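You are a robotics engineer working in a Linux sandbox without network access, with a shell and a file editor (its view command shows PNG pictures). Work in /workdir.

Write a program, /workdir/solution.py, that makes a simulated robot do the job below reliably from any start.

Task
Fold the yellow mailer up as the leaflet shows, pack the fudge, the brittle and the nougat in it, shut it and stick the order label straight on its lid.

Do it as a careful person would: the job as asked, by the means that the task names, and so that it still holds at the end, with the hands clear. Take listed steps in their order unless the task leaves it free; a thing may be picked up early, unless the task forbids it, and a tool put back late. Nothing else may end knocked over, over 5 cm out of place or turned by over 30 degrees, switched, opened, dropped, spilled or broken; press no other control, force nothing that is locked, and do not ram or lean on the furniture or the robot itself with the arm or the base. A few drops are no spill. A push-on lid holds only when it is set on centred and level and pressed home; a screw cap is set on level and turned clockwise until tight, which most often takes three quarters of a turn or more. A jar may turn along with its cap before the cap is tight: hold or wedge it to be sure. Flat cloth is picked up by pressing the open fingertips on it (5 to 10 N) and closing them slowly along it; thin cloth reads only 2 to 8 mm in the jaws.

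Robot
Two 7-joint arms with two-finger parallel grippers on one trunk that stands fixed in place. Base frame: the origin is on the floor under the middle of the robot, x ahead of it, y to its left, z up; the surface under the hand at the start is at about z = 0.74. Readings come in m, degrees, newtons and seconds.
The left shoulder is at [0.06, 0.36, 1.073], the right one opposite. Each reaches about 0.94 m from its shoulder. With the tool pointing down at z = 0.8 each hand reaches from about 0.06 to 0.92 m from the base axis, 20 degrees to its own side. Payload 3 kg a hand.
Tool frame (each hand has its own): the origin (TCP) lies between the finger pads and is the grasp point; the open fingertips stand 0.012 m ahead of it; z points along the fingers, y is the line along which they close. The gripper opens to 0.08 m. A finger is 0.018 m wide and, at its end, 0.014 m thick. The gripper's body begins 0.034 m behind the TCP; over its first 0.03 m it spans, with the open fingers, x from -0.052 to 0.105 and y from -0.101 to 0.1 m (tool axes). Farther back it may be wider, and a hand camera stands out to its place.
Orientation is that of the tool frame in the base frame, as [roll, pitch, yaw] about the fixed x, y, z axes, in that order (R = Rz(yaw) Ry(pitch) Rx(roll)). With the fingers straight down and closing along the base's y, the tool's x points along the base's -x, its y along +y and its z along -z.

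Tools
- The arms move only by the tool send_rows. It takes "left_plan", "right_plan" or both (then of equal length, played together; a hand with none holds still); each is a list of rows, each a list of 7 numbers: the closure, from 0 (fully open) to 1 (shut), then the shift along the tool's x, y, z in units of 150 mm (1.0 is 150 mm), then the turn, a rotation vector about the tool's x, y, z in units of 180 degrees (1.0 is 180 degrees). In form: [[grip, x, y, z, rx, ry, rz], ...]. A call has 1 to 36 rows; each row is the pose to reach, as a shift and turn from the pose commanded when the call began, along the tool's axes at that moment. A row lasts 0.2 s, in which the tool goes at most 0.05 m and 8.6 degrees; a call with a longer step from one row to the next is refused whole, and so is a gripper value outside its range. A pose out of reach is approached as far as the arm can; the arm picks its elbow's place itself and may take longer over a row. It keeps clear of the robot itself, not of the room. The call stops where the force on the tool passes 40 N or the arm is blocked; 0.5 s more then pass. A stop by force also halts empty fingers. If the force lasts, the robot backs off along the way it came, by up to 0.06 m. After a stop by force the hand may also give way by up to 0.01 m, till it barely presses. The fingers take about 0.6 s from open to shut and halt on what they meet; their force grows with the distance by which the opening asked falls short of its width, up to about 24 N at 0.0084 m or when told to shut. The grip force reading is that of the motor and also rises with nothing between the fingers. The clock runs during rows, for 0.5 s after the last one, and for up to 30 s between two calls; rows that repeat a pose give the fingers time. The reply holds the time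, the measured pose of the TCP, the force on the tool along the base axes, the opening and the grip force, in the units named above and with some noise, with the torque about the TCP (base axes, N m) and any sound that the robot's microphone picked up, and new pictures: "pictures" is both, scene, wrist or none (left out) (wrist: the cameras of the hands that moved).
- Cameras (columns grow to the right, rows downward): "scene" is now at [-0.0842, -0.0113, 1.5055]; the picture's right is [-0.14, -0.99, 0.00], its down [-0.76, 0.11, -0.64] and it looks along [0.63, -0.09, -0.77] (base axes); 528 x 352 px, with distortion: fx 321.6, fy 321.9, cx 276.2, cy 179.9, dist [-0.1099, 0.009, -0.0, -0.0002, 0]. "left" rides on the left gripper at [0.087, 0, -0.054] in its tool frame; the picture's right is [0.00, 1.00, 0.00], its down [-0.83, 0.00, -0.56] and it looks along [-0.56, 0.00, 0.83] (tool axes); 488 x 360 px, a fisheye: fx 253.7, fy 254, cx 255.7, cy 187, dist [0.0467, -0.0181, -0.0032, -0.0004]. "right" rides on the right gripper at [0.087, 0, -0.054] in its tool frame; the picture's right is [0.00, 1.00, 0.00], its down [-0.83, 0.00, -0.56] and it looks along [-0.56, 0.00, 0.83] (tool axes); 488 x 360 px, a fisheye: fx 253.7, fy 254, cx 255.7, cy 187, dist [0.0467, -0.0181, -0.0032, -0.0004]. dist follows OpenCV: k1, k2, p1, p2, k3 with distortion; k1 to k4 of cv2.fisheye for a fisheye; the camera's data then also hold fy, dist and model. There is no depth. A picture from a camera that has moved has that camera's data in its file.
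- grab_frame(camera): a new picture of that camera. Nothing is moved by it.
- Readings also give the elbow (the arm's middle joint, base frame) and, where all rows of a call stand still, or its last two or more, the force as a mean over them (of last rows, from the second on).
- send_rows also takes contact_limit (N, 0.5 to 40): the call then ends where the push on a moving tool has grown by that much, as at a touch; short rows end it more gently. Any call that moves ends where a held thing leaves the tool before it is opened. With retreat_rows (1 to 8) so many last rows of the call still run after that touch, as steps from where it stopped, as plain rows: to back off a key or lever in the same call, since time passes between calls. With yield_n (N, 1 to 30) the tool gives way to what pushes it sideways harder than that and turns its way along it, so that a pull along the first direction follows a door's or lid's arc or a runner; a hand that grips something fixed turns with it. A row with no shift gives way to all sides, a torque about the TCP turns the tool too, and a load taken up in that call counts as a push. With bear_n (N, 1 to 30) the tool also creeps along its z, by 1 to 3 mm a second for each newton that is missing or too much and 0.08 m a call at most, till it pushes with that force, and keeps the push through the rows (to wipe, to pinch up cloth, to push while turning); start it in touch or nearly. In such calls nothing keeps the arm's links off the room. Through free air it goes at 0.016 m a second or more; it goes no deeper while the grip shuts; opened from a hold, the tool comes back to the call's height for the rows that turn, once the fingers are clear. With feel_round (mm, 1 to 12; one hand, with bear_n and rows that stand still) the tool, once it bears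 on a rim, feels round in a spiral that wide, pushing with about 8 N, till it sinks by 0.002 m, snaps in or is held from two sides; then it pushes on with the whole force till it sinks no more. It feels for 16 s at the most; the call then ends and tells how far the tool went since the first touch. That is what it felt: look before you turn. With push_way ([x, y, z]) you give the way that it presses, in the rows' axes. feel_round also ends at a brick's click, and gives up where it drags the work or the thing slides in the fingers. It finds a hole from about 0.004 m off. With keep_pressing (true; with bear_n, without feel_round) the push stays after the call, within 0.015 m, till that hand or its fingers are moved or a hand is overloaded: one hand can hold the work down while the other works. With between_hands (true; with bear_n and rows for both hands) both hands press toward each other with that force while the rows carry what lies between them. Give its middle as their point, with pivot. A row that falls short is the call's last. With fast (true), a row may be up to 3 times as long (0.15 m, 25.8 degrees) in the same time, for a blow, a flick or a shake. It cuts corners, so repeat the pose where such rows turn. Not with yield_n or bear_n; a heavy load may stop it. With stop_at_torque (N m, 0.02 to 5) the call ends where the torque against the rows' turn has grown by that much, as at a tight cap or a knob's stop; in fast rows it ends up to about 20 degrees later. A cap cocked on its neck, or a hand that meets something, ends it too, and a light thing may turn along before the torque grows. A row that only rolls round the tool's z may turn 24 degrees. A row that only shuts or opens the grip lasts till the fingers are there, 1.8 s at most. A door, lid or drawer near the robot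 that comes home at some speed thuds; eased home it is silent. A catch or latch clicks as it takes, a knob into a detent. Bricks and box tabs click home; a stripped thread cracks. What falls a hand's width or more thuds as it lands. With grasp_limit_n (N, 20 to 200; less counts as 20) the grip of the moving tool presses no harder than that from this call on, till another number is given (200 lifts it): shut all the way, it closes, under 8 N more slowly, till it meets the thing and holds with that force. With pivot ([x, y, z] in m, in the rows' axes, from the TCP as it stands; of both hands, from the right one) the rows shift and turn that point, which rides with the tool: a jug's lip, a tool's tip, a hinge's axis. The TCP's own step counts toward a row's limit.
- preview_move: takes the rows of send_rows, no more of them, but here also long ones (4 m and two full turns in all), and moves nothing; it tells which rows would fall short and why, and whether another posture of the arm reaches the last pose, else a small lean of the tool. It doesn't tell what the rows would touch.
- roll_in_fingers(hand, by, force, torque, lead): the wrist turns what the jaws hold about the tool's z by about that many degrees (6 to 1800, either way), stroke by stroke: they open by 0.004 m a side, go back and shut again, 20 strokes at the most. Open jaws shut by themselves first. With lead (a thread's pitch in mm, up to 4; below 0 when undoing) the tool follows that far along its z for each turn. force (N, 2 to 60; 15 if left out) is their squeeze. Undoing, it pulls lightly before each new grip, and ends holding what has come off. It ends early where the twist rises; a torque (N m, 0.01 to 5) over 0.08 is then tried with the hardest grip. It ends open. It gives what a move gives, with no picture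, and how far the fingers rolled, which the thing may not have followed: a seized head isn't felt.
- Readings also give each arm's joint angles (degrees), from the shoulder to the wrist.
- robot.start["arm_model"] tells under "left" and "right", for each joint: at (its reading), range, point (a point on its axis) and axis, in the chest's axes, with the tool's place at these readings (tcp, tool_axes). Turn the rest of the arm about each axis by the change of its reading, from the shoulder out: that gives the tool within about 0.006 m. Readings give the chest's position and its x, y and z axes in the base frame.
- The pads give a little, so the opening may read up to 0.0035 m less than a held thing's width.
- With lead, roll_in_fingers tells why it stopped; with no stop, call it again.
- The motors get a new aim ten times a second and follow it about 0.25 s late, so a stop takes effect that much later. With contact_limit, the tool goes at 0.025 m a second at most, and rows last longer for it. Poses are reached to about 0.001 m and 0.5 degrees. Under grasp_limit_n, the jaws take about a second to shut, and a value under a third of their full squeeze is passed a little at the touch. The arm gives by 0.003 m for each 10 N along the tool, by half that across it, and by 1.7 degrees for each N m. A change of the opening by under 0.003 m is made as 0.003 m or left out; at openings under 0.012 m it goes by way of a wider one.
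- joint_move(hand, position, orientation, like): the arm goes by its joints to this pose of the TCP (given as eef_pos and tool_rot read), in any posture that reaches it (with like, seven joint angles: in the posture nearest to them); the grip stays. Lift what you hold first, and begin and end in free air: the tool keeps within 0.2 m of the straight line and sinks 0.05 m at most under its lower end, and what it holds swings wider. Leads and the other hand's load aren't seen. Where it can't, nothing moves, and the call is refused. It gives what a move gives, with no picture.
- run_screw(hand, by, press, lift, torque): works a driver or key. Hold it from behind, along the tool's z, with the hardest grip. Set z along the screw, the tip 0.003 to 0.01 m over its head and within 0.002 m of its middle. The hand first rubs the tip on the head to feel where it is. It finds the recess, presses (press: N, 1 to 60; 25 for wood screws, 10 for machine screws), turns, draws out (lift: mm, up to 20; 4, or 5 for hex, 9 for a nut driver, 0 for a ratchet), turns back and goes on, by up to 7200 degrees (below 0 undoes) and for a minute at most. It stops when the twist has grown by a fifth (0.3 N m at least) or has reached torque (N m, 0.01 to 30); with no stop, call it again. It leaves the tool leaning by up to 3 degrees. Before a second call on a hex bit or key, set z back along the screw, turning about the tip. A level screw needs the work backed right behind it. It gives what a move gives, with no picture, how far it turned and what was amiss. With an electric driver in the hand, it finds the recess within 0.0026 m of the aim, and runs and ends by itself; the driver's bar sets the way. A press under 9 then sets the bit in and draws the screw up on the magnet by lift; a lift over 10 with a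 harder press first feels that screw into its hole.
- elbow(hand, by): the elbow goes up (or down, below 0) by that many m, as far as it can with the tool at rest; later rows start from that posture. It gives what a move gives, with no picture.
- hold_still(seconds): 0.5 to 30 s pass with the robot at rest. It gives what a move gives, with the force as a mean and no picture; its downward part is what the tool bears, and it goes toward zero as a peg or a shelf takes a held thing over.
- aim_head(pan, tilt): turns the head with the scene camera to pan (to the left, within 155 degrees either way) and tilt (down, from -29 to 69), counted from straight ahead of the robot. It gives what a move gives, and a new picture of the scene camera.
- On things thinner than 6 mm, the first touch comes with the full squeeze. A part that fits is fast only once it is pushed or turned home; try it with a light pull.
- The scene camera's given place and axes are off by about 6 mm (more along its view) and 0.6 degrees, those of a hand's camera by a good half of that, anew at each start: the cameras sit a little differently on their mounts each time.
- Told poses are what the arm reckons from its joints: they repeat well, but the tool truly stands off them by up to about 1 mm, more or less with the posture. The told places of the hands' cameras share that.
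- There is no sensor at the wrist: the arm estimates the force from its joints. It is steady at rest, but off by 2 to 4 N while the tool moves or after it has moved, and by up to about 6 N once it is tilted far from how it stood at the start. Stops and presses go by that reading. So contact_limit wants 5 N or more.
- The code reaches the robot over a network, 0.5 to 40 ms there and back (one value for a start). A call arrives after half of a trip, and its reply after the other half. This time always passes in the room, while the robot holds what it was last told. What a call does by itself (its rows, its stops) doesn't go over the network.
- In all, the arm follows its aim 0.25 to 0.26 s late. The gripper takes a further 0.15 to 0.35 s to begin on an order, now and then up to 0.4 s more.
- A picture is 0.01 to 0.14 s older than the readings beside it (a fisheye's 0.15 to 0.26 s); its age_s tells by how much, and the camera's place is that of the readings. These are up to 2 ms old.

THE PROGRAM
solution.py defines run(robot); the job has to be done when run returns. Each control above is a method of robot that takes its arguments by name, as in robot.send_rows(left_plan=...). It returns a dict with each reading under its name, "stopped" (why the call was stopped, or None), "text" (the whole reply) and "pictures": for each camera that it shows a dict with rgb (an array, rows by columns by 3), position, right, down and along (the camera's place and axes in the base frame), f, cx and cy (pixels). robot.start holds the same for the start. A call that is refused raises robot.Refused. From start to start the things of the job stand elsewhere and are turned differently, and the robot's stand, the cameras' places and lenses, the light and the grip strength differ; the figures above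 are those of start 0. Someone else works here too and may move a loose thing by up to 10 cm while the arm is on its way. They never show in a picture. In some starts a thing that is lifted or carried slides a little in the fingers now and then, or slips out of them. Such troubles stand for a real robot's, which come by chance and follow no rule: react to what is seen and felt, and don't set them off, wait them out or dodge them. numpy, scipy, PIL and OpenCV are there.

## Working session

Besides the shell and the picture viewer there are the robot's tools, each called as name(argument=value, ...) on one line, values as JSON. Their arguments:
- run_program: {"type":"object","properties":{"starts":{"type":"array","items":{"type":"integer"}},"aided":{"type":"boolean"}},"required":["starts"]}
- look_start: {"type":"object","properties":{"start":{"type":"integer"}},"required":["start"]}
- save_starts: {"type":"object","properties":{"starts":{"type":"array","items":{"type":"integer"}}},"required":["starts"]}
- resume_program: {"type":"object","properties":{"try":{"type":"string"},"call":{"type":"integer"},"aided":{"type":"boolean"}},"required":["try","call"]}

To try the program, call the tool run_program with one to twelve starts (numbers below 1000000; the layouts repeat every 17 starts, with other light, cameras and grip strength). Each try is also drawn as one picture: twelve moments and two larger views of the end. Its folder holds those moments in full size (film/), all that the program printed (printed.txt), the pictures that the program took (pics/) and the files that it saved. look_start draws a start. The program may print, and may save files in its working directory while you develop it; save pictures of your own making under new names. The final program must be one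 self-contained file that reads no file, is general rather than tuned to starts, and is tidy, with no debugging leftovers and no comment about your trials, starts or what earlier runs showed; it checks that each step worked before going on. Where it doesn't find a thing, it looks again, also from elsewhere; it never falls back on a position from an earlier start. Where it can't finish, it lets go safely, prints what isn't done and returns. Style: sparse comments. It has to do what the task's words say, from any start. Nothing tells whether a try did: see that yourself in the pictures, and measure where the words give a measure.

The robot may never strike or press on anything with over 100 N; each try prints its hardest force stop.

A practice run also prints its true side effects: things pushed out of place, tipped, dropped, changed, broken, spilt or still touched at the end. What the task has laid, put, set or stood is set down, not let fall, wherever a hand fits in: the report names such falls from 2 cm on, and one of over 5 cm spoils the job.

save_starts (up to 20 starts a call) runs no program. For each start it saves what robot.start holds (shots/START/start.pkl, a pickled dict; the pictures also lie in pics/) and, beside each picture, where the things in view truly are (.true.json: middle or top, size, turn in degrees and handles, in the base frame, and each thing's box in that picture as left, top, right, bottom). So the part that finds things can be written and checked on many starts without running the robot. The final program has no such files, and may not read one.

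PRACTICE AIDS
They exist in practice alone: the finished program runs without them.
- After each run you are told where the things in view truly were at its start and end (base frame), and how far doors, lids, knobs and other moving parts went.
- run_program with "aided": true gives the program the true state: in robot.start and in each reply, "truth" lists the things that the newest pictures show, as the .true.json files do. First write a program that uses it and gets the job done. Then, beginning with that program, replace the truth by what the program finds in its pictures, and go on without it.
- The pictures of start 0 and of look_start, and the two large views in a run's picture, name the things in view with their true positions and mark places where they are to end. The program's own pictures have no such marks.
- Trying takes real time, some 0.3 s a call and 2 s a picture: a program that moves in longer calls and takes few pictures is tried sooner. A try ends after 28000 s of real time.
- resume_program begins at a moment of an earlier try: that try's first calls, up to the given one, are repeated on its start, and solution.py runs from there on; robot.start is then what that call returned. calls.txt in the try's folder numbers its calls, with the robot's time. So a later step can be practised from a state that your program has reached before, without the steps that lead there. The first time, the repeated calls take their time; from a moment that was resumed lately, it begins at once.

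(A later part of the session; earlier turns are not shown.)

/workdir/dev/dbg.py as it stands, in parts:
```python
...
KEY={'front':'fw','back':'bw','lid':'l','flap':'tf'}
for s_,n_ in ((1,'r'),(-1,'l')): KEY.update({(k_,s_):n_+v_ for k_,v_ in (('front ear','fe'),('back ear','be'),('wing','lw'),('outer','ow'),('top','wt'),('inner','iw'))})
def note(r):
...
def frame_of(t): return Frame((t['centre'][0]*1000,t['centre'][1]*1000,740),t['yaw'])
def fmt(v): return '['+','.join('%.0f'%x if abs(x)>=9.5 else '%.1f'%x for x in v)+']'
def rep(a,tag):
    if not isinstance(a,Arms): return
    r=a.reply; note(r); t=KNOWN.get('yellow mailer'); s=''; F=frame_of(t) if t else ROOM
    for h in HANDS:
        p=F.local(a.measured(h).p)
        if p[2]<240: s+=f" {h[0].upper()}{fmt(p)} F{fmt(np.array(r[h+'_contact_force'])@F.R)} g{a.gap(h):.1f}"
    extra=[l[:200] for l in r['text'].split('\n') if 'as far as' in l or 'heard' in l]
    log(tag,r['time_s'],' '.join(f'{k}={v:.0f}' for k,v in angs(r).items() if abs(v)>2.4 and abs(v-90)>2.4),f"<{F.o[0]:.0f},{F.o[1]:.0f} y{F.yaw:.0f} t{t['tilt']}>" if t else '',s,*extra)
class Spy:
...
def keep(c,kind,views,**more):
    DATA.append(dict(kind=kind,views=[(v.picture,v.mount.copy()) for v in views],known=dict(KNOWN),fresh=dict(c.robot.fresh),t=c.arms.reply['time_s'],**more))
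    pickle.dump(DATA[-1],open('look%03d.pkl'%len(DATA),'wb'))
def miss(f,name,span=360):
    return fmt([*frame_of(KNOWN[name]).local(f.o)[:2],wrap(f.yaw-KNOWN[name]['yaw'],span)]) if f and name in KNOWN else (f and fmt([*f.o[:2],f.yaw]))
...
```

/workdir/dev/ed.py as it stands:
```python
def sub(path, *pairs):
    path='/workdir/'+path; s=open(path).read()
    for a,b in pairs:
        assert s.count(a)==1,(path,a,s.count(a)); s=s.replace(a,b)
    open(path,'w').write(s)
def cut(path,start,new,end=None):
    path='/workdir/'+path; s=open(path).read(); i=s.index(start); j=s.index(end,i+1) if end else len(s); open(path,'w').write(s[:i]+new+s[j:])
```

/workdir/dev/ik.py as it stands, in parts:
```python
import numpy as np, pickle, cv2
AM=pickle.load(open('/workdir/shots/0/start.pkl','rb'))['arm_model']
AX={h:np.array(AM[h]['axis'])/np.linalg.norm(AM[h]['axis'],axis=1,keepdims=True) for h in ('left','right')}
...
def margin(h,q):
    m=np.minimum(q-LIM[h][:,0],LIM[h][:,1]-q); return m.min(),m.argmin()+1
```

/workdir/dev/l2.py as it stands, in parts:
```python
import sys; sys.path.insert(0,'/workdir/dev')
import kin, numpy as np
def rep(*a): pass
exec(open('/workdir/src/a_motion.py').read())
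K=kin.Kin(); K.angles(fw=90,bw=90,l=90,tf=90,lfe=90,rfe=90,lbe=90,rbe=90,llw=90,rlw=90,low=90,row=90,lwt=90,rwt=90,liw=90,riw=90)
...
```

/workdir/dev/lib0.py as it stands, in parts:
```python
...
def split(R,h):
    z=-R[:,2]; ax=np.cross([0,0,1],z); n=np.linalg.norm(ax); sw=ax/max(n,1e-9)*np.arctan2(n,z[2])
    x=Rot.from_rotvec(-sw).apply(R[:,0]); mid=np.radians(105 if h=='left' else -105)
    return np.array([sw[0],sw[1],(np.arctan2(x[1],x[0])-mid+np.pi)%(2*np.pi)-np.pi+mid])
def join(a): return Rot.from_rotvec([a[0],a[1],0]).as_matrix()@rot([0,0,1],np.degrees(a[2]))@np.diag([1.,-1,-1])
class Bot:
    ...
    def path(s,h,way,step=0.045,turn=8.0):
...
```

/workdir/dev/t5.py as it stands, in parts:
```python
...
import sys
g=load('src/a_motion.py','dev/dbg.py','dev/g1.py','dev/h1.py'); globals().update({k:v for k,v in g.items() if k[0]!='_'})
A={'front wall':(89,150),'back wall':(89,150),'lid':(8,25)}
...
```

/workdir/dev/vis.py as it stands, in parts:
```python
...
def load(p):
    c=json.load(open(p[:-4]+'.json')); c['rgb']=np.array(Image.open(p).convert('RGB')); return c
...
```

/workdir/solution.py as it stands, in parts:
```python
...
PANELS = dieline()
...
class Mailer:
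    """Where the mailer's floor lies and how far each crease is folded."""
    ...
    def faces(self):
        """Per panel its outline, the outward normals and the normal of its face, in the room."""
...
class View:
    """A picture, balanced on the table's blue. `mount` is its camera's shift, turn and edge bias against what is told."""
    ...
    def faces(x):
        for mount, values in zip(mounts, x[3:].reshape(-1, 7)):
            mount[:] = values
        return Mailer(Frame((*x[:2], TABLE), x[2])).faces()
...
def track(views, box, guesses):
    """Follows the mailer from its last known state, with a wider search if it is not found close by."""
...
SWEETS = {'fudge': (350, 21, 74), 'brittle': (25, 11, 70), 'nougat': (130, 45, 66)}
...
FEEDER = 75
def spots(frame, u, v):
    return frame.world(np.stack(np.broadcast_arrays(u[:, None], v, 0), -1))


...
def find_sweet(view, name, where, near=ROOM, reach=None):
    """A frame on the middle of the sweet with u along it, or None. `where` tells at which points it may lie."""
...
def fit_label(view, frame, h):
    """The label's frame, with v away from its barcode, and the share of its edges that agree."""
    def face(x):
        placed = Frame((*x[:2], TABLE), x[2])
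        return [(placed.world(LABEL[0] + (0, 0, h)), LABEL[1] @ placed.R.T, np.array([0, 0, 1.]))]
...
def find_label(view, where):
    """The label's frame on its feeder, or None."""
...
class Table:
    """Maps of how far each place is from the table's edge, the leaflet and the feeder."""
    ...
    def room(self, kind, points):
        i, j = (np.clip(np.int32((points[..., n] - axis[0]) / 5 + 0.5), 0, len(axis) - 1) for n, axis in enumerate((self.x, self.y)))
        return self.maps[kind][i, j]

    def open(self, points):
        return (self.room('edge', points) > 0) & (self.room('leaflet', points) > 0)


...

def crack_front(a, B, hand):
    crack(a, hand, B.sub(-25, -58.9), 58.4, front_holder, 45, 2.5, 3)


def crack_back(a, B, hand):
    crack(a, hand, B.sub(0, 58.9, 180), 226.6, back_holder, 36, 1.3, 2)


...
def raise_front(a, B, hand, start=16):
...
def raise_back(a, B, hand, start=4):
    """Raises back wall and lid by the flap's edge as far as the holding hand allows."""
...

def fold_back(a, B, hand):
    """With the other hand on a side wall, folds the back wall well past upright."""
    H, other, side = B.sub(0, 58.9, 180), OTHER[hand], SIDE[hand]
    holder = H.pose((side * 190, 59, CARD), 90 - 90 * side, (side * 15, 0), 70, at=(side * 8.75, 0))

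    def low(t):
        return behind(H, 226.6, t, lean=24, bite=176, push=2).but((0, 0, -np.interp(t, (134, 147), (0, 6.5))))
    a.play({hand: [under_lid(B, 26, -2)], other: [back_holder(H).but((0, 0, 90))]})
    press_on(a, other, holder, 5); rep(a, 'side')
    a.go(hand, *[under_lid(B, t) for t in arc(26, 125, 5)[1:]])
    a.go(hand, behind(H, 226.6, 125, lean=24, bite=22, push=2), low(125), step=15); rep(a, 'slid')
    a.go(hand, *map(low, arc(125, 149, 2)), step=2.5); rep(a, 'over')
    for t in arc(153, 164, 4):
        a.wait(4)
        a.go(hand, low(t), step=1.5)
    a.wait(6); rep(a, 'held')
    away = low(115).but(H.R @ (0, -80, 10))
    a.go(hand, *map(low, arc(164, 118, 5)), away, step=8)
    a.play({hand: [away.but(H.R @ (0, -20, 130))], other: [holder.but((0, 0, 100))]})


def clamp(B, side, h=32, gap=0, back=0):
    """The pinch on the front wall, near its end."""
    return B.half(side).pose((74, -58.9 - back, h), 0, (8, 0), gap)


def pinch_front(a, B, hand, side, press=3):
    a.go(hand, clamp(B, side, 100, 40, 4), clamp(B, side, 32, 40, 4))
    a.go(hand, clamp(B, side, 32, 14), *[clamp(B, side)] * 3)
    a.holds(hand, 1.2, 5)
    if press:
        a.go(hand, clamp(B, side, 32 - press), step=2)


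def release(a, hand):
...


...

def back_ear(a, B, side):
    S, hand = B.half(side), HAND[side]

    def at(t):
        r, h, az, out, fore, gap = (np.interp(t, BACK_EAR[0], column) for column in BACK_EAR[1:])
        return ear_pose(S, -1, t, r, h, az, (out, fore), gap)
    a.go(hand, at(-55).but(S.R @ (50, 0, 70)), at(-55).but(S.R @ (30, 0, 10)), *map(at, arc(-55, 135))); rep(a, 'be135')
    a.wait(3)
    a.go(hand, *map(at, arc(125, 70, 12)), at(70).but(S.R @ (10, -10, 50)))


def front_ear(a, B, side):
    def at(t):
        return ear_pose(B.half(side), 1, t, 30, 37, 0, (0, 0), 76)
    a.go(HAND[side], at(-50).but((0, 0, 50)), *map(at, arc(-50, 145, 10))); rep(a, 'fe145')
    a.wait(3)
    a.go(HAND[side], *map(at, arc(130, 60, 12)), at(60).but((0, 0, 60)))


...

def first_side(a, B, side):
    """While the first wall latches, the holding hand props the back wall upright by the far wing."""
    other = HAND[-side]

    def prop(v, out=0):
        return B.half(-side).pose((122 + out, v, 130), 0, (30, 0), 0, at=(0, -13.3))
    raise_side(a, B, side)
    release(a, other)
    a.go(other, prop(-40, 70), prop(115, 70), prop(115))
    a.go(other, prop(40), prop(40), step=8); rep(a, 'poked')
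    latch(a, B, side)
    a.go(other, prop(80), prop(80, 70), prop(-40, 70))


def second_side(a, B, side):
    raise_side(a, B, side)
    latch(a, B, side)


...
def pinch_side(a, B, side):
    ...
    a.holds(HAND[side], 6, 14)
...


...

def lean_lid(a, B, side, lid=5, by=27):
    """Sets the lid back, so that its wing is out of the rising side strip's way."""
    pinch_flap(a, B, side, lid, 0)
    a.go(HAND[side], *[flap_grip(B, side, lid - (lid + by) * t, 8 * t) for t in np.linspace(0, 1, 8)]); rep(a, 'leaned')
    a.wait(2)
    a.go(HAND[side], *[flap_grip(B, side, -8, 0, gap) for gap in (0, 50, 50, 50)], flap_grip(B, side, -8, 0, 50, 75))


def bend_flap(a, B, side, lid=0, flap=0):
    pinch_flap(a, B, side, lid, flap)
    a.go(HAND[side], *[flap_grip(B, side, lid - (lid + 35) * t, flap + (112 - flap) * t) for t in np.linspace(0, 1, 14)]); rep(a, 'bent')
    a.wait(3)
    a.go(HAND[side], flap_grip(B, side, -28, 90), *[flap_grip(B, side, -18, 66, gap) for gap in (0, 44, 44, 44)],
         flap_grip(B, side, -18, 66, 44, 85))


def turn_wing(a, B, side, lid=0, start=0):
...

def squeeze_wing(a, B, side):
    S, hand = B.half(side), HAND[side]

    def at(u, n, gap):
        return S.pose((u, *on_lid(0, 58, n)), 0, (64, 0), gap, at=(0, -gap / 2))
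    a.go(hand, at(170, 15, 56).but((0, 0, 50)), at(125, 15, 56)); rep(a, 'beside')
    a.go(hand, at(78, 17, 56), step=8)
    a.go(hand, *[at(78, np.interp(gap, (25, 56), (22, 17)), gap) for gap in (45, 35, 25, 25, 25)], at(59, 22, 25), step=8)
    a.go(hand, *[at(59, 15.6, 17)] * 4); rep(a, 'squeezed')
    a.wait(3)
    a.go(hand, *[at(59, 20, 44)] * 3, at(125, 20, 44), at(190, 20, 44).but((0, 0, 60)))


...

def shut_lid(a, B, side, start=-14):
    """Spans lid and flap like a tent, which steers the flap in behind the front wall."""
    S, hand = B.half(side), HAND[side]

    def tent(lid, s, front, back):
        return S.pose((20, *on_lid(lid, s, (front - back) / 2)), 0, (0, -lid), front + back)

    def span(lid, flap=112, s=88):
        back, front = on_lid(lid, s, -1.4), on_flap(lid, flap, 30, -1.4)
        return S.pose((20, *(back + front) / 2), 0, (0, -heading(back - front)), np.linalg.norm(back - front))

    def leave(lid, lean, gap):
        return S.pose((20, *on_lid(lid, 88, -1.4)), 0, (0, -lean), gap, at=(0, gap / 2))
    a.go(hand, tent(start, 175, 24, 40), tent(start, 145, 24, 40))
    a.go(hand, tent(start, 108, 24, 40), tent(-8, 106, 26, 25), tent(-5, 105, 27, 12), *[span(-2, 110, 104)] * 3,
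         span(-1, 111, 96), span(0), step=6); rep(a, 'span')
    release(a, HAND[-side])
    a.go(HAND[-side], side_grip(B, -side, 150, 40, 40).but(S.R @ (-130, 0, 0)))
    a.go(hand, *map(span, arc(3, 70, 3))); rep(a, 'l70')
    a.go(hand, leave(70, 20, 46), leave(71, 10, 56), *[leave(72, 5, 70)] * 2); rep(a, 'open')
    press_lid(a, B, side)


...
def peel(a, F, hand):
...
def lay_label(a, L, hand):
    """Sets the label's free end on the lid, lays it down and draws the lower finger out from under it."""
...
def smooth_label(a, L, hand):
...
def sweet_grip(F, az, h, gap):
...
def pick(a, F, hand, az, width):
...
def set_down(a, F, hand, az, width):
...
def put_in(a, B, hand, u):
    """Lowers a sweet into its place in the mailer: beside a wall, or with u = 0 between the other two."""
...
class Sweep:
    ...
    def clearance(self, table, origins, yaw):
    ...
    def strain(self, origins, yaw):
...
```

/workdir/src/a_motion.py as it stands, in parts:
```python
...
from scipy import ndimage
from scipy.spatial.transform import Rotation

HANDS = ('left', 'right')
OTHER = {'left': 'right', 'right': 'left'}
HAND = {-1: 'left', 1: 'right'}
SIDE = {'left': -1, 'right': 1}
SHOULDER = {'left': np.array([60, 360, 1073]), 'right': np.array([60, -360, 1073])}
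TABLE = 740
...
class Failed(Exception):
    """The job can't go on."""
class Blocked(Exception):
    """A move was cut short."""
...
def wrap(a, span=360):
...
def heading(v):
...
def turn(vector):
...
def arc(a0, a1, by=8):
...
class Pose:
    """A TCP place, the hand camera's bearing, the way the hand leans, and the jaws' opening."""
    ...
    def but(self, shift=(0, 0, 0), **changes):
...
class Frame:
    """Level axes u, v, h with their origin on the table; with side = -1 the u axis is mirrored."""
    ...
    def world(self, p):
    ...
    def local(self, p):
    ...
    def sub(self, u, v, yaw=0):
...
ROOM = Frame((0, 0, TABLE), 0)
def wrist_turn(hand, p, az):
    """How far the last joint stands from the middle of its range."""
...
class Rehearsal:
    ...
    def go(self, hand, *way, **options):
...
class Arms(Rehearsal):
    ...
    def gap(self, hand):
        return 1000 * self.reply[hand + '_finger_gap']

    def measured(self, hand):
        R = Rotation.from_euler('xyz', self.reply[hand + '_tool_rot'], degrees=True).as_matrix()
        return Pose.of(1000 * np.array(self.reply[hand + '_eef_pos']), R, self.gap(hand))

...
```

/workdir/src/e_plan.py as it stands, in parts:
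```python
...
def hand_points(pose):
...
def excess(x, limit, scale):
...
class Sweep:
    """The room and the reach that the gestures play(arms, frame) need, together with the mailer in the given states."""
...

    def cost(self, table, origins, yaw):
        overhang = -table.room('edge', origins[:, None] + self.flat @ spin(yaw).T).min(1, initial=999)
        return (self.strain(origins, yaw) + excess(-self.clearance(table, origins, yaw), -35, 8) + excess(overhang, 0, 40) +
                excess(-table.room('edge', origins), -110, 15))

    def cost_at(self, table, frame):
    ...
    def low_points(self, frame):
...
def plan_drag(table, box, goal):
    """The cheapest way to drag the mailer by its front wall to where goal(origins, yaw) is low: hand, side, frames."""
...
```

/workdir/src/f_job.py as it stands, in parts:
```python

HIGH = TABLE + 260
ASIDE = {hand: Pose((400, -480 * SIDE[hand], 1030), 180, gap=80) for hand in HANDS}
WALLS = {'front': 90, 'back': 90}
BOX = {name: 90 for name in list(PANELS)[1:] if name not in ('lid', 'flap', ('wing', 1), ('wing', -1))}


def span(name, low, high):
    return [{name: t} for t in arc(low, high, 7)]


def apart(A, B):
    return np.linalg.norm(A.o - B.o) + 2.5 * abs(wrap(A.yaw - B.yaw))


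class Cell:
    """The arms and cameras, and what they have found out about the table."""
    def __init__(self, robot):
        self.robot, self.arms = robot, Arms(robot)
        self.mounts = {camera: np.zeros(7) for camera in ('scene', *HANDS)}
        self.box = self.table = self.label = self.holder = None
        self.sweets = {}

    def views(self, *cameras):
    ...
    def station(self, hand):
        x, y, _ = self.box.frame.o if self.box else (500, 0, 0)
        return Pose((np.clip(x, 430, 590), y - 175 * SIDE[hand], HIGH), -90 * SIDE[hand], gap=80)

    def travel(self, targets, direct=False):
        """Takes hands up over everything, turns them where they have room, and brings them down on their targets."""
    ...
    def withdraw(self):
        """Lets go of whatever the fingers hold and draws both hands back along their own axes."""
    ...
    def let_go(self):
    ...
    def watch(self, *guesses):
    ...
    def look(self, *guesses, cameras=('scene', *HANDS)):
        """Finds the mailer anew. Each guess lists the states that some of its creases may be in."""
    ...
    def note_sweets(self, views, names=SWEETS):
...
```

```bash
cd /workdir; python - <<'E'
exec(open('dev/ed.py').read())
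sub('src/f_job.py',
("HIGH = TABLE + 260\n","HIGH = TABLE + 265\n"),
("""WALLS = {'front': 90, 'back': 90}
BOX = {name: 90 for name in list(PANELS)[1:] if name not in ('lid', 'flap', ('wing', 1), ('wing', -1))}


def span(name, low, high):
    return [{name: t} for t in arc(low, high, 7)]
""","""

def span(name, low, high):
    return [{name: t} for t in arc(low, high, 7)]
"""),
("y - 175 * SIDE[hand], HIGH)","y - 230 * SIDE[hand], HIGH)"),
("""        self.sweets = {}
""","""        self.sweets, self.packed = {}, []
"""))
open('src/f_job.py','a').write('''
    def locate(self, name):
        """Finds a sweet with the head camera, else with the left hand's from round the mailer."""
        for x, y in ((None, None), (400, 480), (480, 330), (680, 330), (480, 0), (650, 0)):
            if x:
                self.travel({'left': Pose((x, y, HIGH + 25), 180, gap=80), 'right': ASIDE['right']})
            self.sweets.pop(name, None)
            self.note_sweets(self.views('scene', 'left'), [name])
            if name in self.sweets:
                return
        raise Failed(f'the {name} is not to be found')

    def grips(self, name):
        """The ways to take a sweet, best first: cost, the hand's bearing and the width between the jaws."""
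        F, ways = self.sweets[name], []
        card = np.vstack([face[0] for face in self.box.faces()])
        card = card[card[:, 2] > TABLE + 8]
        others = [G for other, G in self.sweets.items() if other != name]
        for turned in (0, 90, 180, 270):
            az, width = F.yaw + turned, 2 * SWEETS[name][2] / 2 if turned % 180 else 40
            pose = sweet_grip(F, az, 7, min(width + 26, 80))
            cost = Sweep(lambda a, _: a.go('left', pose.but(-F.o * (1, 1, 0)))).cost(self.table, F.o[None], 0, wanted=12, rim=0)[0]
            points = hand_points(pose)
            if len(card):
                cost += excess(-np.linalg.norm(points[:, None] - card, axis=2).min(), -30, 6)
            for G in others:
                cost += excess(-np.max(abs(G.local(points[-4:])[:, :2]) - (37, 20), 1).min(), -4, 2)
            ways.append((cost + 6 * (width > 40) + abs(wrist_turn('left', F.o, az)) / 300, az, width))
        return sorted(ways)

    def take(self, name):
        """Looks at the sweet from right above it and picks it up. Returns the hand's bearing and the width held."""
        a = self.arms
        self.locate(name)
        for _ in range(5):
            F, (_, az, width) = self.sweets[name], self.grips(name)[0]
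            hover = sweet_grip(F, az, 100, 80)
            if np.linalg.norm(a.aim['left'].p - hover.p) < 60 and abs(wrap(a.aim['left'].az - az)) < 45:
                a.go('left', hover)
            else:
                self.travel({'left': hover})
            view, = self.views('left')
            found = find_sweet(view, name, self.outside, ROOM.sub(*F.o[:2]), 130)
            sighted(self, name, view, found)
            if not found:
                self.locate(name)
                continue
            self.sweets[name] = found
            if np.linalg.norm(found.o - F.o) < 12 and abs(wrap(found.yaw - F.yaw, 180)) < 20:
                az += wrap(found.yaw - az, 90)
                pick(a, found, 'left', az, width)
                return az, width
        raise Blocked(f'the {name} does not lie still')

    def park(self, name, taken):
        """Sets a sweet down where it is clear of the points taken and easy to pick up again."""
        az, width = self.take(name)
        here, places = self.sweets[name], spots(ROOM, np.arange(300, 760, 15), np.arange(100, 760, 15)).reshape(-1, 3)
        others = np.array([G.o for other, G in self.sweets.items() if other != name] + [(0, 0, 0)])
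        reach = np.linalg.norm((places - SHOULDER['left'])[:, :2], axis=1)
        cost = (excess(-distances(places, taken), -130, 20) + excess(-distances(places, others), -110, 8) +
                excess(-self.table.room('edge', places), -55, 6) + excess(-self.table.room('leaflet', places), -140, 12) +
                excess(reach, 650, 20) + excess(-reach, -290, 20) + excess(-places[:, 1], -430, 120) +
                np.linalg.norm(places - here.o, axis=1) / 300)
        there = Frame(places[cost.argmin()], here.yaw)
        set_down(self.arms, there, 'left', az, width)
        self.sweets[name] = there

    def clear(self, taken):
        """Moves the sweets that lie near any of these points."""
        self.note_sweets(self.views('scene'), list(self.sweets))
        for name in sorted(self.sweets, key=lambda name: -self.sweets[name].o[1]):
            outline = self.sweets[name].world([(u, v, 0) for u in (-37, 0, 37) for v in (-20, 20)])
            if distances(outline, taken).min() < 28:
                self.park(name, taken)

    def bring(self, sweeps, extra=0):
        """Drags the mailer to where one of the sweeps has room, clears that room and returns the sweep's key."""
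        for _ in range(3):
            hand, side, frames = plan_drag(self.table, self.box, lambda origins, yaw: np.min(
                [sweep.cost(self.table, origins, yaw) for sweep in sweeps.values()], 0))
            costs = {key: sweep.cost_at(self.table, frames[-1]) for key, sweep in sweeps.items()}
            key = min(costs, key=costs.get)
            planned(self, hand, side, frames, costs, sweeps[key].cost_at(self.table, self.box.frame))
            if sweeps[key].cost_at(self.table, self.box.frame) < costs[key] + 1.5:
                break
            held = Sweep(lambda a, B: a.go(hand, clamp(B, side)), self.box.folds)
            self.clear(np.vstack([held.low_points(F) for F in frames] + [sweeps[key].low_points(frames[-1])]))
            self.travel({OTHER[hand]: ASIDE[OTHER[hand]]})
            self.perform(pinch_front, hand, side, 0)
            self.arms.go(hand, *[clamp(F, side) for F in frames[1:]], step=20, swing=6); rep(self.arms, 'dragged')
            self.box = self.box.but(frames[-1])
            release(self.arms, hand)
            self.watch()
            if sweeps[key].cost_at(self.table, self.box.frame) < costs[key] + 3:
                break
        self.clear(sweeps[key].low_points(self.box.frame))
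        return key

    def hold(self, gesture, *arguments, hand):
        if self.holder != hand:
            self.let_go()
            self.perform(gesture, *arguments)
            self.holder = hand
''')
sub('src/f_job.py',("2 * SWEETS[name][2] / 2 if","SWEETS[name][2] if"),("def bring(self, sweeps, extra=0):","def bring(self, sweeps):"),
("""def apart(A, B):""","""def distances(places, points):
    return KDTree(points[:, :2]).query(places[:, :2])[0]


def apart(A, B):"""))
sub('src/a_motion.py',("from scipy.spatial.transform","from scipy.spatial import KDTree\nfrom scipy.spatial.transform"))
sub('src/e_plan.py',("def cost(self, table, origins, yaw):","def cost(self, table, origins, yaw, wanted=35, rim=110):"),
("yaw), -35, 8) + excess(overhang, 0, 40) +\n                excess(-table.room('edge', origins), -110, 15))","yaw), -wanted, 8) +\n                excess(overhang, 0, 40) + excess(-table.room('edge', origins), -rim, 15))"))
open('src/g_steps.py','w').write('''

LABEL_PLACE = 24, 0
STRIP = ('outer', 'top', 'inner')


def ears(wall, t):
    return {(wall + ' ear', side): t for side in (1, -1)}


def strip(side, *angles):
    return dict(zip([(name, side) for name in STRIP], angles))


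def edge_angle(folds):
    """How steeply the flap's edge stands over the back wall's crease."""
    angles = np.cumsum([folds[name] for name in ('back', 'lid', 'flap')])
    return heading([(59.5, 114.3, 52.8) @ f(angles) for f in (cos, sin)])


def lid_lean(folds):
    return folds['back'] + folds['lid'] - 90


def last_gestures(a, B):
    for side in (1, -1):
        pinch_front(a, B, HAND[-side], -side)
        for gesture in (back_ear, front_ear, lean_lid, first_side if side > 0 else second_side):
            gesture(a, B, side)
    for side in (1, -1):
        pinch_side(a, B, -side)
        turn_wing(a, B, side)
        squeeze_wing(a, B, side)
    bend_flap(a, B, 1)
    shut_lid(a, B, 1)
    lay_label(a, B.sub(*LABEL_PLACE), 'right')


class Job(Cell):
    def until(self, done, attempt, *guesses, tries=4):
        """Repeats the attempt until the mailer is seen to be as it should."""
        for n in range(tries):
            if done(self.box.folds):
                return
            try:
                attempt(self.box.folds, n)
            except Blocked as trouble:
                log('BLOCKED', trouble)
                self.withdraw()
            self.watch(*guesses)
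        if not done(self.box.folds):
            raise Failed('the card does not stay folded')

    def fold_front_wall(self):
        sweeps = {hand: Sweep(lambda a, B: (crack_front(a, B, hand), raise_front(a, B, hand))) for hand in HANDS}

        def attempt(folds, n):
            hand = min(HANDS, key=lambda hand: sweeps[hand].cost_at(self.table, self.box.frame))
            self.clear(sweeps[hand].low_points(self.box.frame))
            if folds['front'] < 10:
                self.perform(crack_front, hand)
                raise_front(self.arms, self.box.frame, hand)
            else:
                self.perform(raise_front, hand, folds['front'])
        self.until(lambda folds: folds['front'] > 75, attempt,
                   [{'front': t, **ears('front', -26 * (t > 80))} for t in arc(0, 98, 7)])

    def fold_back_wall(self):
        def gestures(hand, side):
            return lambda a, B: (crack_back(a, B, hand), raise_back(a, B, hand), fold_back(a, B, hand, side))
        sweeps = {(hand, side): Sweep(gestures(hand, side), self.box.folds) for hand in HANDS for side in (1, -1)}
        tops = iter((154, 157, 160, 160, 160))

        def attempt(folds, n):
            (hand, side), edge = self.bring(sweeps), edge_angle(folds)
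            if edge > 18:
                self.perform(fold_back, hand, side, edge - 6, next(tops))
            elif edge > 4:
                self.perform(raise_back, hand, edge)
            else:
                self.perform(crack_back, hand)
                raise_back(self.arms, self.box.frame, hand)
        self.until(lambda folds: folds['back'] > 76, attempt,
                   [{'back': t, 'lid': 8 * (t > 10), **ears('back', -20 * (t > 78))} for t in arc(0, 98, 3.5)], tries=5)

    def fold_side_walls(self):
        self.bring({'all': Sweep(last_gestures, self.box.folds)})
        for side in (1, -1):
            self.fold_side(side)
        self.let_go()

    def fold_side(self, side):
        def hold():
            self.hold(pinch_front, HAND[-side], -side, hand=HAND[-side])

        def lean_back(limit):
            def attempt(folds, n):
                hold()
                self.perform(lean_lid, side, lid_lean(folds), 27 + 6 * n)
            self.until(lambda folds: lid_lean(folds) < limit, attempt, span('lid', -21, 14))

        def turn_in(name, gesture, *guesses):
            def attempt(folds, n):
                hold()
                self.perform(gesture, side)
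            self.until(lambda folds: folds[name, side] > 50, attempt, span((name, side), -28, 91), *guesses)

        def wall(folds, n):
            hold()
            self.perform(first_side if side > 0 else second_side, side)
            if side > 0:
                self.holder = None
        if side < 0:
            lean_back(2)
        turn_in('back ear', back_ear, span('back', 70, 91))
        turn_in('front ear', front_ear)
        lean_back(3)
        latched = {**strip(side, 90, 90, 90), 'front': 90, 'back': 90, ('front ear', side): 90, ('back ear', side): 90}
        self.until(lambda folds: folds['outer', side] > 80 and folds['inner', side] > 70, wall,
                   [{**self.box.folds, **folds} for folds in (latched, *[strip(side, t, k, k) for t in arc(0, 70, 10) for k in (0, 25, 50)])])

    def pack(self, name, u):
        for _ in range(5):
            try:
                self.travel({'right': self.station('right')})
                self.look()
                az, width = self.take(name)
                if width > 40:
                    self.set_aside(name, self.box.frame.o[None], az, width)
                    continue
                put_in(self.arms, self.box.frame, 'left', u)
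                del self.sweets[name]
                packed(self, name)
                return
            except Blocked as trouble:
                log('BLOCKED', trouble)
                self.withdraw()
        raise Failed(f'the {name} keeps slipping away')

    def pack_sweets(self):
        for name, u in zip(SWEETS, (43, -43, 0)):
            self.pack(name, u)

    def shut(self):
        for side in (-1, 1):
            def wing(folds, n):
                self.hold(pinch_side, -side, hand=HAND[-side])
                if folds['wing', side] < 45:
                    self.perform(turn_wing, side, lid_lean(folds), max(folds['wing', side], 0))
                self.perform(squeeze_wing, side)
            self.until(lambda folds: folds['wing', side] > 80, wing, span(('wing', side), 0, 105), span('lid', -21, 14))

        def flap(folds, n):
            self.hold(pinch_side, -1, hand='left')
            self.perform(bend_flap, 1, lid_lean(folds), folds['flap'])

        def lid(folds, n):
            if folds['lid'] > 68:
                self.perform(press_lid, 1, min(folds['lid'], 86) - 4)
            else:
                self.hold(pinch_side, -1, hand='left')
                self.perform(shut_lid, 1, lid_lean(folds))
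                self.holder = None
        self.until(lambda folds: folds['flap'] > 45, flap, [{'lid': t, 'flap': k} for t in arc(-28, 7, 7) for k in arc(0, 84, 12)])
        self.until(lambda folds: folds['lid'] > 86, lid, [{'lid': t, 'flap': 88 if t > 70 else 60} for t in arc(-21, 91, 7)])

    def sight_label(self, frame, h):
        """The label's frame as the right hand's camera sees it from over this place, or None."""
        for _ in range(2):
            self.travel({'right': frame.pose((0, -20, h + 55), -90, gap=80)})
            view, = self.views('right')
            found, share = fit_label(view, frame, h)
            labelled(self, view, found, share)
            if share > 0.75:
                return found
            frame = found

    def stick_label(self):
        for n in range(4):
            try:
                self.travel(ASIDE)
                self.look()
                scene, = self.views('scene')
                F = self.sight_label(find_label(scene, self.table.open) or self.label, FEEDER)
                if not F:
                    continue
                self.perform(lambda a, _: peel(a, F, 'right'))
                self.look()
                self.perform(lambda a, B: lay_label(a, B.sub(*LABEL_PLACE), 'right'))
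                self.watch()
                F = self.sight_label(self.box.frame.sub(*LABEL_PLACE), 60)
                if F:
                    self.perform(lambda a, _: smooth_label(a, F, 'right'))
                    return
            except Blocked as trouble:
                log('BLOCKED', trouble)
                self.withdraw()
        raise Failed('the label was not seen on the lid')


def run(robot):
    job = Job(Spy(robot))
    steps = [('find the things', job.survey), ('fold the front wall', job.fold_front_wall),
             ('fold the back wall', job.fold_back_wall), ('fold the side walls', job.fold_side_walls),
             ('pack the sweets', job.pack_sweets), ('shut the mailer', job.shut), ('stick the label on', job.stick_label)]
    steps = staged(job, steps)
    try:
        while steps:
            steps[0][1]()
            steps.pop(0)
    except (Failed, Blocked, robot.Refused) as trouble:
        print(f'Not done ({trouble}):', ', '.join(name for name, _ in steps)); log(traceback.format_exc())
    with suppress(Blocked, robot.Refused):
        job.withdraw()
        job.travel(ASIDE)
''')
sub('src/f_job.py',("""    def park(self, name, taken):
        \"\"\"Sets a sweet down where it is clear of the points taken and easy to pick up again.\"\"\"
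        az, width = self.take(name)
""","""    def set_aside(self, name, taken, az, width):
        \"\"\"Sets the held sweet down where it is clear of the points taken and easy to pick up again.\"\"\"
"""),("self.park(name, taken)","self.set_aside(name, taken, *self.take(name))"),("self.sweets, self.packed = {}, []","self.sweets = {}"))
open('dev/dbg.py','a').write('''
def sighted(c,name,view,found):
    keep(c,'sweet',[view],name=name); log(f'sweet#{len(DATA)}',name,miss(found,name,180))
def planned(c,hand,side,frames,costs,now):
    log(f'plan rt={time.time()-T0:.0f}',hand,side,len(frames),fmt([*frames[-1].o[:2],frames[-1].yaw]),{k:round(v,1) for k,v in costs.items()},'now %.1f'%now)
def packed(c,name):
    t=KNOWN.get(name)
    if t: B=frame_of(KNOWN['yellow mailer']); log('packed',name,fmt(B.local(1000*np.array(t['centre']))),round(wrap(t['yaw']-B.yaw,180)),t.get('tilt'))
def labelled(c,view,found,share):
    keep(c,'label',[view]); log(f'label#{len(DATA)} share={share:.2f}',miss(found,'order label'),fmt([*c.box.frame.local(found.o)[:2],wrap(found.yaw-c.box.frame.yaw)]))
def state(c):
    fr=lambda f:(f.o,f.yaw)
    return dict(maps=c.table.maps,box=fr(c.box.frame),folds=c.box.folds,label=fr(c.label),sweets={k:fr(f) for k,f in c.sweets.items()},mounts=c.mounts)
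def restore(c,d):
    c.table=Table.__new__(Table); c.table.maps=d['maps']; c.box=Mailer(Frame(*d['box']),d['folds']); c.label=Frame(*d['label'])
    c.sweets={k:Frame(*f) for k,f in d['sweets'].items()}; c.mounts=d['mounts']
FIRST,LAST,SAVED=0,6,None
def staged(c,steps):
    def wrapped(i,name,f):
        def g():
            f(); pickle.dump(state(c),open(f'cell{i}.pkl','wb')); log(f'#### {name} done, call {c.robot.n}, t={c.arms.reply["time_s"]}, rt={time.time()-T0:.0f}')
        return name,g
    if SAVED: restore(c,SAVED)
    return [wrapped(i,*s) for i,s in enumerate(steps) if FIRST<=i<=LAST]
''')
E
cat > dev/fake.py <<'E'
"""Runs solution.py against a kinematic stand-in, with the looks answered from what each gesture should do."""
import sys,os,glob,pickle,time; sys.path.insert(0,'/workdir/dev'); import ik as K
os.makedirs('/tmp/fake',exist_ok=True); os.chdir('/tmp/fake')
exec(open('/workdir/solution.py').read())
S0=pickle.load(open('/workdir/shots/0/start.pkl','rb')); TAG=['']; WORST={}
class Fake:
    class Refused(Exception): pass
    def __init__(s):
        s.q={h:np.array(K.AM[h]['at'],float) for h in HANDS}; s.c={h:list(K.fk(h,s.q[h])[:2]) for h in HANDS}; s.t=0; s.g={h:.08 for h in HANDS}; s.start=s.reply()
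    def reply(s):
        r=dict(stopped=None,text='',time_s=round(s.t,1))
        for h in HANDS: r.update({h+'_eef_pos':s.c[h][0],h+'_tool_rot':Rotation.from_matrix(s.c[h][1]).as_euler('xyz',degrees=True),h+'_finger_gap':s.g[h],h+'_contact_force':[0,0,0]})
        return r
    def hold_still(s,seconds): s.t+=seconds; return s.reply()
    def send_rows(s,left_plan=None,right_plan=None,fast=False,**k):
        P={h:p for h,p in (('left',left_plan),('right',right_plan)) if p}; n=len(list(P.values())[0]); assert 1<=n<=36 and all(len(p)==n for p in P.values()); base=dict(s.c); m=3 if fast else 1
        for i in range(n):
            for h in P:
                r=np.array(P[h][i]); p=base[h][0]+base[h][1]@r[1:4]*.15; R=base[h][1]@turn(r[4:]*180)
                assert np.linalg.norm(p-s.c[h][0])<.05*m and Rotation.from_matrix(s.c[h][1].T@R).magnitude()<np.radians(8.6*m),TAG
                s.c[h]=[p,R]; s.g[h]=.08*(1-r[0]); s.q[h],e=K.ik(h,s.q[h],p,R,3*m); w=WORST.setdefault(TAG[0],[0,(99,0),999]); w[0]=max(w[0],e); w[1]=min(w[1],K.margin(h,s.q[h]))
            pts=[]
            for h in HANDS:
                p,R,J,A=K.fk(h,s.q[h]); pts.append(np.array([J[3]+t*(J[5]-J[3]) for t in np.linspace(0,1,6)]+[p-R[:,2]*d for d in (.207,.13)]))
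            w[2]=min(w[2],1000*np.linalg.norm(pts[0][:,None]-pts[1],axis=2).min())
        s.t+=.2*n+.5; return s.reply()
def rep(a,tag):
    if tag.startswith('=='): TAG[0]=tag[3:].split('(')[0]+' %d'%len(WORST)
def log(*a):
    if str(a[0]).startswith(('plan','####','Trace','BLOCK')): print(*a)
def survey(c):
    restore(c,{'folds':{},'mounts':{},**pickle.load(open(sys.argv[1],'rb'))}); c.travel(ASIDE,direct=True)
def perform(c,g,*k):
    real(c,g,*k); n=g.__name__; f=c.box.folds; s=k[0] if k else 0
    c.box=c.box.but(folds={'crack_front':{'front':90},'crack_back':{'back':28,'lid':8},'fold_back':{'back':88},'back_ear':{('back ear',s):72,**({'back':80} if s==1 else {})},'front_ear':{('front ear',s):83},'lean_lid':{'lid':-2},
        'first_side':{**strip(s,90,90,90),'back':90},'second_side':strip(s,90,90,90),'squeeze_wing':{('wing',s):91},'bend_flap':{'flap':61,'lid':-14},'shut_lid':{'lid':91,'flap':88}}.get(n,{}))
real=Cell.perform; Cell.perform=perform; Cell.survey=survey; Cell.look=lambda c,*a,**k:None; Cell.views=lambda c,*k:[None]*len(k); Arms.holds=lambda *a:None
Cell.note_sweets=lambda *a:None; Cell.locate=lambda *a:None; keep=lambda *a,**k:None; find_label=lambda *a:None; fit_label=lambda v,f,h:(f,1)
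real_take=Cell.take
def take(c,name):
    global find_sweet; find_sweet=lambda *a:c.sweets[name]; TAG[0]='take %s %d'%(name,len(WORST)); print(' take',name,fmt(c.sweets[name].o[:2]),[fmt(g) for g in c.grips(name)[:2]]); return real_take(c,name)
Cell.take=take
run(Fake())
for k,(e,m,d) in WORST.items():
    if e>3 or m[0]<4 or d<135: print(f'  ! {k}: err {e:.0f} margin {m[0]:.0f} j{m[1]} arms {d:.0f}')
E
./mk; time python dev/fake.py /workdir/runs/054_start1/cell.pkl
```

```text
#### find the things done, call 2, t=2.4, rt=0
#### fold the front wall done, call 23, t=48.3, rt=0
plan rt=18 right 1 8 [507,71,-140] {('left', 1): 741.2, ('left', -1): 558.6, ('right', 1): 0.0, ('right', -1): 10.9} now 255.4
 take brittle [651,243] ['[0.2,60,40]', '[0.4,240,40]']
plan rt=34 left 1 1 [507,71,-140] {('left', 1): 741.2, ('left', -1): 558.6, ('right', 1): 0.0, ('right', -1): 10.9} now 0.0
#### fold the back wall done, call 80, t=159.9, rt=34
plan rt=43 right 1 15 [507,-34,-56] {'all': 2.3} now 48.1
#### fold the side walls done, call 187, t=352.5, rt=44
 take fudge [522,351] ['[0.2,60,40]', '[0.4,240,40]']
 take brittle [645,400] ['[0.3,60,40]', '[0.3,240,40]']
 take nougat [366,324] ['[0.7,130,40]', '[7.0,400,66]']
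#### pack the sweets done, call 227, t=414.7, rt=44
#### shut the mailer done, call 298, t=556.8, rt=45
#### stick the label on done, call 345, t=636.0, rt=46
  ! crack_front 1: err 107 margin 10 j4 arms 117
  ! crack_back 4: err 0 margin 0 j2 arms 207
  ! fold_back 5: err 1 margin 0 j2 arms 235
  ! back_ear 8: err 0 margin 23 j4 arms 134
  ! lean_lid 12: err 0 margin 3 j2 arms 199
  ! back_ear 13: err 0 margin 0 j7 arms 173
  ! second_side 15: err 48 margin 0 j2 arms 150
  ! take fudge 16: err 19 margin 0 j7 arms 228
  ! take brittle 17: err 19 margin 0 j7 arms 197
  ! take nougat 18: err 19 margin 0 j7 arms 228
  ! turn_wing 20: err 73 margin 0 j2 arms 166
  ! squeeze_wing 21: err 859 margin 0 j1 arms 163
  ! pinch_side 22: err 740 margin 0 j2 arms 475
  ! bend_flap 25: err 268 margin 0 j6 arms 358
  ! shut_lid 26: err 738 margin 0 j1 arms 266
  ! <lambda> 27: err 0 margin 0 j4 arms 375
  ! <lambda> 28: err 324 margin 0 j1 arms 174
  ! <lambda> 29: err 364 margin 0 j1 arms 178
real	0m46.235s
user	0m46.308s
sys	0m0.112s
```

```bash
cd /workdir; cat > dev/p2.py <<'E'
import os,pickle,sys,glob; os.chdir('/tmp/fake'); exec(open('/workdir/solution.py').read())
np.set_printoptions(suppress=True,precision=1,linewidth=200)
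class C: pass
W=Sweep(last_gestures,{'front':90,'back':88})
print(W.points.min(0),W.points.max(0),len(W.points))
for f in sorted(glob.glob('/workdir/runs/*/cell.pkl')):
    c=C(); restore(c,{'folds':{},'mounts':{},**pickle.load(open(f,'rb'))}); P=spots(ROOM,np.arange(400,720,10),np.arange(-200,250,10)).reshape(-1,3); print(f)
    for yaw in (-120,-105,-90,-75,-60):
        k=W.cost(c.table,P,yaw); o=P[k.argmin()][None]; print(yaw,o[0,:2],'cost %.1f strain %.1f clear %.0f'%(k.min(),W.strain(o,yaw)[0],W.clearance(c.table,o,yaw)[0]))
P=spots(ROOM,np.arange(460,680,20),np.arange(-120,160,20)); print(W.strain(P.reshape(-1,3),-90).reshape(P.shape[:2]))
E
python dev/p2.py
```

```text
[-484.6 -234.5    1.4] [420.6 243.5 432.6] 1115
/workdir/runs/054_start1/cell.pkl
-120 [450. 150.] cost 8.6 strain 8.5 clear 110
-105 [570. 120.] cost 29.9 strain 28.4 clear 25
-90 [500. 140.] cost 10.3 strain 10.3 clear 35
-75 [580. -70.] cost 9.5 strain 8.0 clear 25
-60 [520. -30.] cost 1.5 strain 1.0 clear 29
/workdir/runs/055_start6/cell.pkl
-120 [470. 160.] cost 10.8 strain 9.6 clear 97
-105 [490. -90.] cost 3.6 strain 3.6 clear 45
-90 [510. -20.] cost 0.0 strain 0.0 clear 36
-75 [460. -80.] cost 1.5 strain 0.7 clear 28
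-60 [ 440. -160.] cost 22.0 strain 10.1 clear 15
/workdir/runs/056_start14/cell.pkl
-120 [470. 180.] cost 10.9 strain 9.5 clear 55
-105 [460. -80.] cost 7.2 strain 6.4 clear 29
-90 [520.  70.] cost 2.3 strain 2.3 clear 36
-75 [470.  80.] cost 13.0 strain 12.9 clear 32
-60 [500.  30.] cost 14.7 strain 10.0 clear 18
[[  3.3   2.7   2.2   1.9   2.    2.3   3.3   5.1   7.4   9.8  12.4  14.9  17.4  19.6]
 [  1.3   1.    0.7   0.4   0.3   0.6   1.3   2.6   4.2   6.1   8.1  10.2  12.3  14.4]
 [  0.3   0.1   0.    0.    0.    0.    0.2   0.9   2.    3.4   5.    6.7   8.5  10.3]
 [  1.6   0.    0.    0.    0.    0.    0.    0.2   0.8   1.7   2.9   5.   10.7  18.9]
 [  8.6   3.5   0.7   0.    0.    0.    0.    0.    0.9   3.5   8.   14.6  23.7  35.3]
 [ 21.1  12.6   6.5   2.5   0.4   0.1   1.1   3.4   7.4  13.1  20.8  30.6  42.9  57.8]
 [ 39.4  27.6  18.3  11.6   7.7   6.8   8.7  13.3  20.2  28.9  39.7  52.7  68.1  86.2]
 [ 64.4  50.7  40.   32.5  28.1  26.7  28.3  33.   40.6  51.3  64.8  80.8  99.3 120.5]
 [101.8  86.8  75.2  66.9  61.9  60.1  61.5  66.1  73.9  84.9  99.1 116.4 137.1 160.9]
 [152.7 136.6 124.  114.9 109.3 107.  108.2 112.8 120.8 132.1 146.9 165.  186.6 211.6]
 [217.3 200.  186.5 176.6 170.4 167.8 168.8 173.3 181.5 193.2 208.4 227.3 249.8 276. ]]
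```

```bash
cd /workdir; cat > dev/t6.py <<'E'
import os,pickle,sys,glob; os.chdir('/tmp/fake'); exec(open('/workdir/solution.py').read())
d=pickle.load(open('/workdir/runs/056_start14/look001.pkl','rb')); V=[View(*v) for v in d['views']]; F=frame_of(d['known']['yellow mailer']); b=Mailer(F)
latched={**strip(1,90,90,90),'front':90}
for g in ([],[[{'front': t, **ears('front', -26 * (t > 80))} for t in arc(0, 98, 7)]],[[{**b.folds,**f} for f in (latched,strip(1,0,0,0))]]):
    t=time.time(); r,s=track([V[0],V[-1],V[-2]],b,g); print(round(time.time()-t,1),s,fmt([*F.local(r.frame.o),r.frame.yaw-F.yaw]),fmt(r.folds.values()))
E
python dev/t6.py; echo "TRUST=False" > dev/o.py; ./mk dev/o.py
```

```text
0.2 0.9922380336351876 [0.5,-0.7,0.0,-0.4] [0.2,0.1,0.3,-1.7,-0.2,0.1,0.0,-0.1,-0.1,-0.1,-0.1,-0.2,-0.4,-0.2,0.1,0.1]
0.3 0.9922279792746114 [0.5,-0.7,0.0,-0.4] [0.2,0.1,0.3,-1.7,-0.3,0.1,0.0,-0.1,-0.1,-0.1,-0.1,-0.3,-0.3,-0.1,0.1,0.1]
0.2 0.9909677419354839 [0.5,-0.7,0.0,-0.4] [0.2,-0.0,1.0,-3.5,-0.4,0.1,-0.4,-0.1,1.0,-1.4,-0.3,-0.3,-1.2,-0.4,1.6,-1.0]
```

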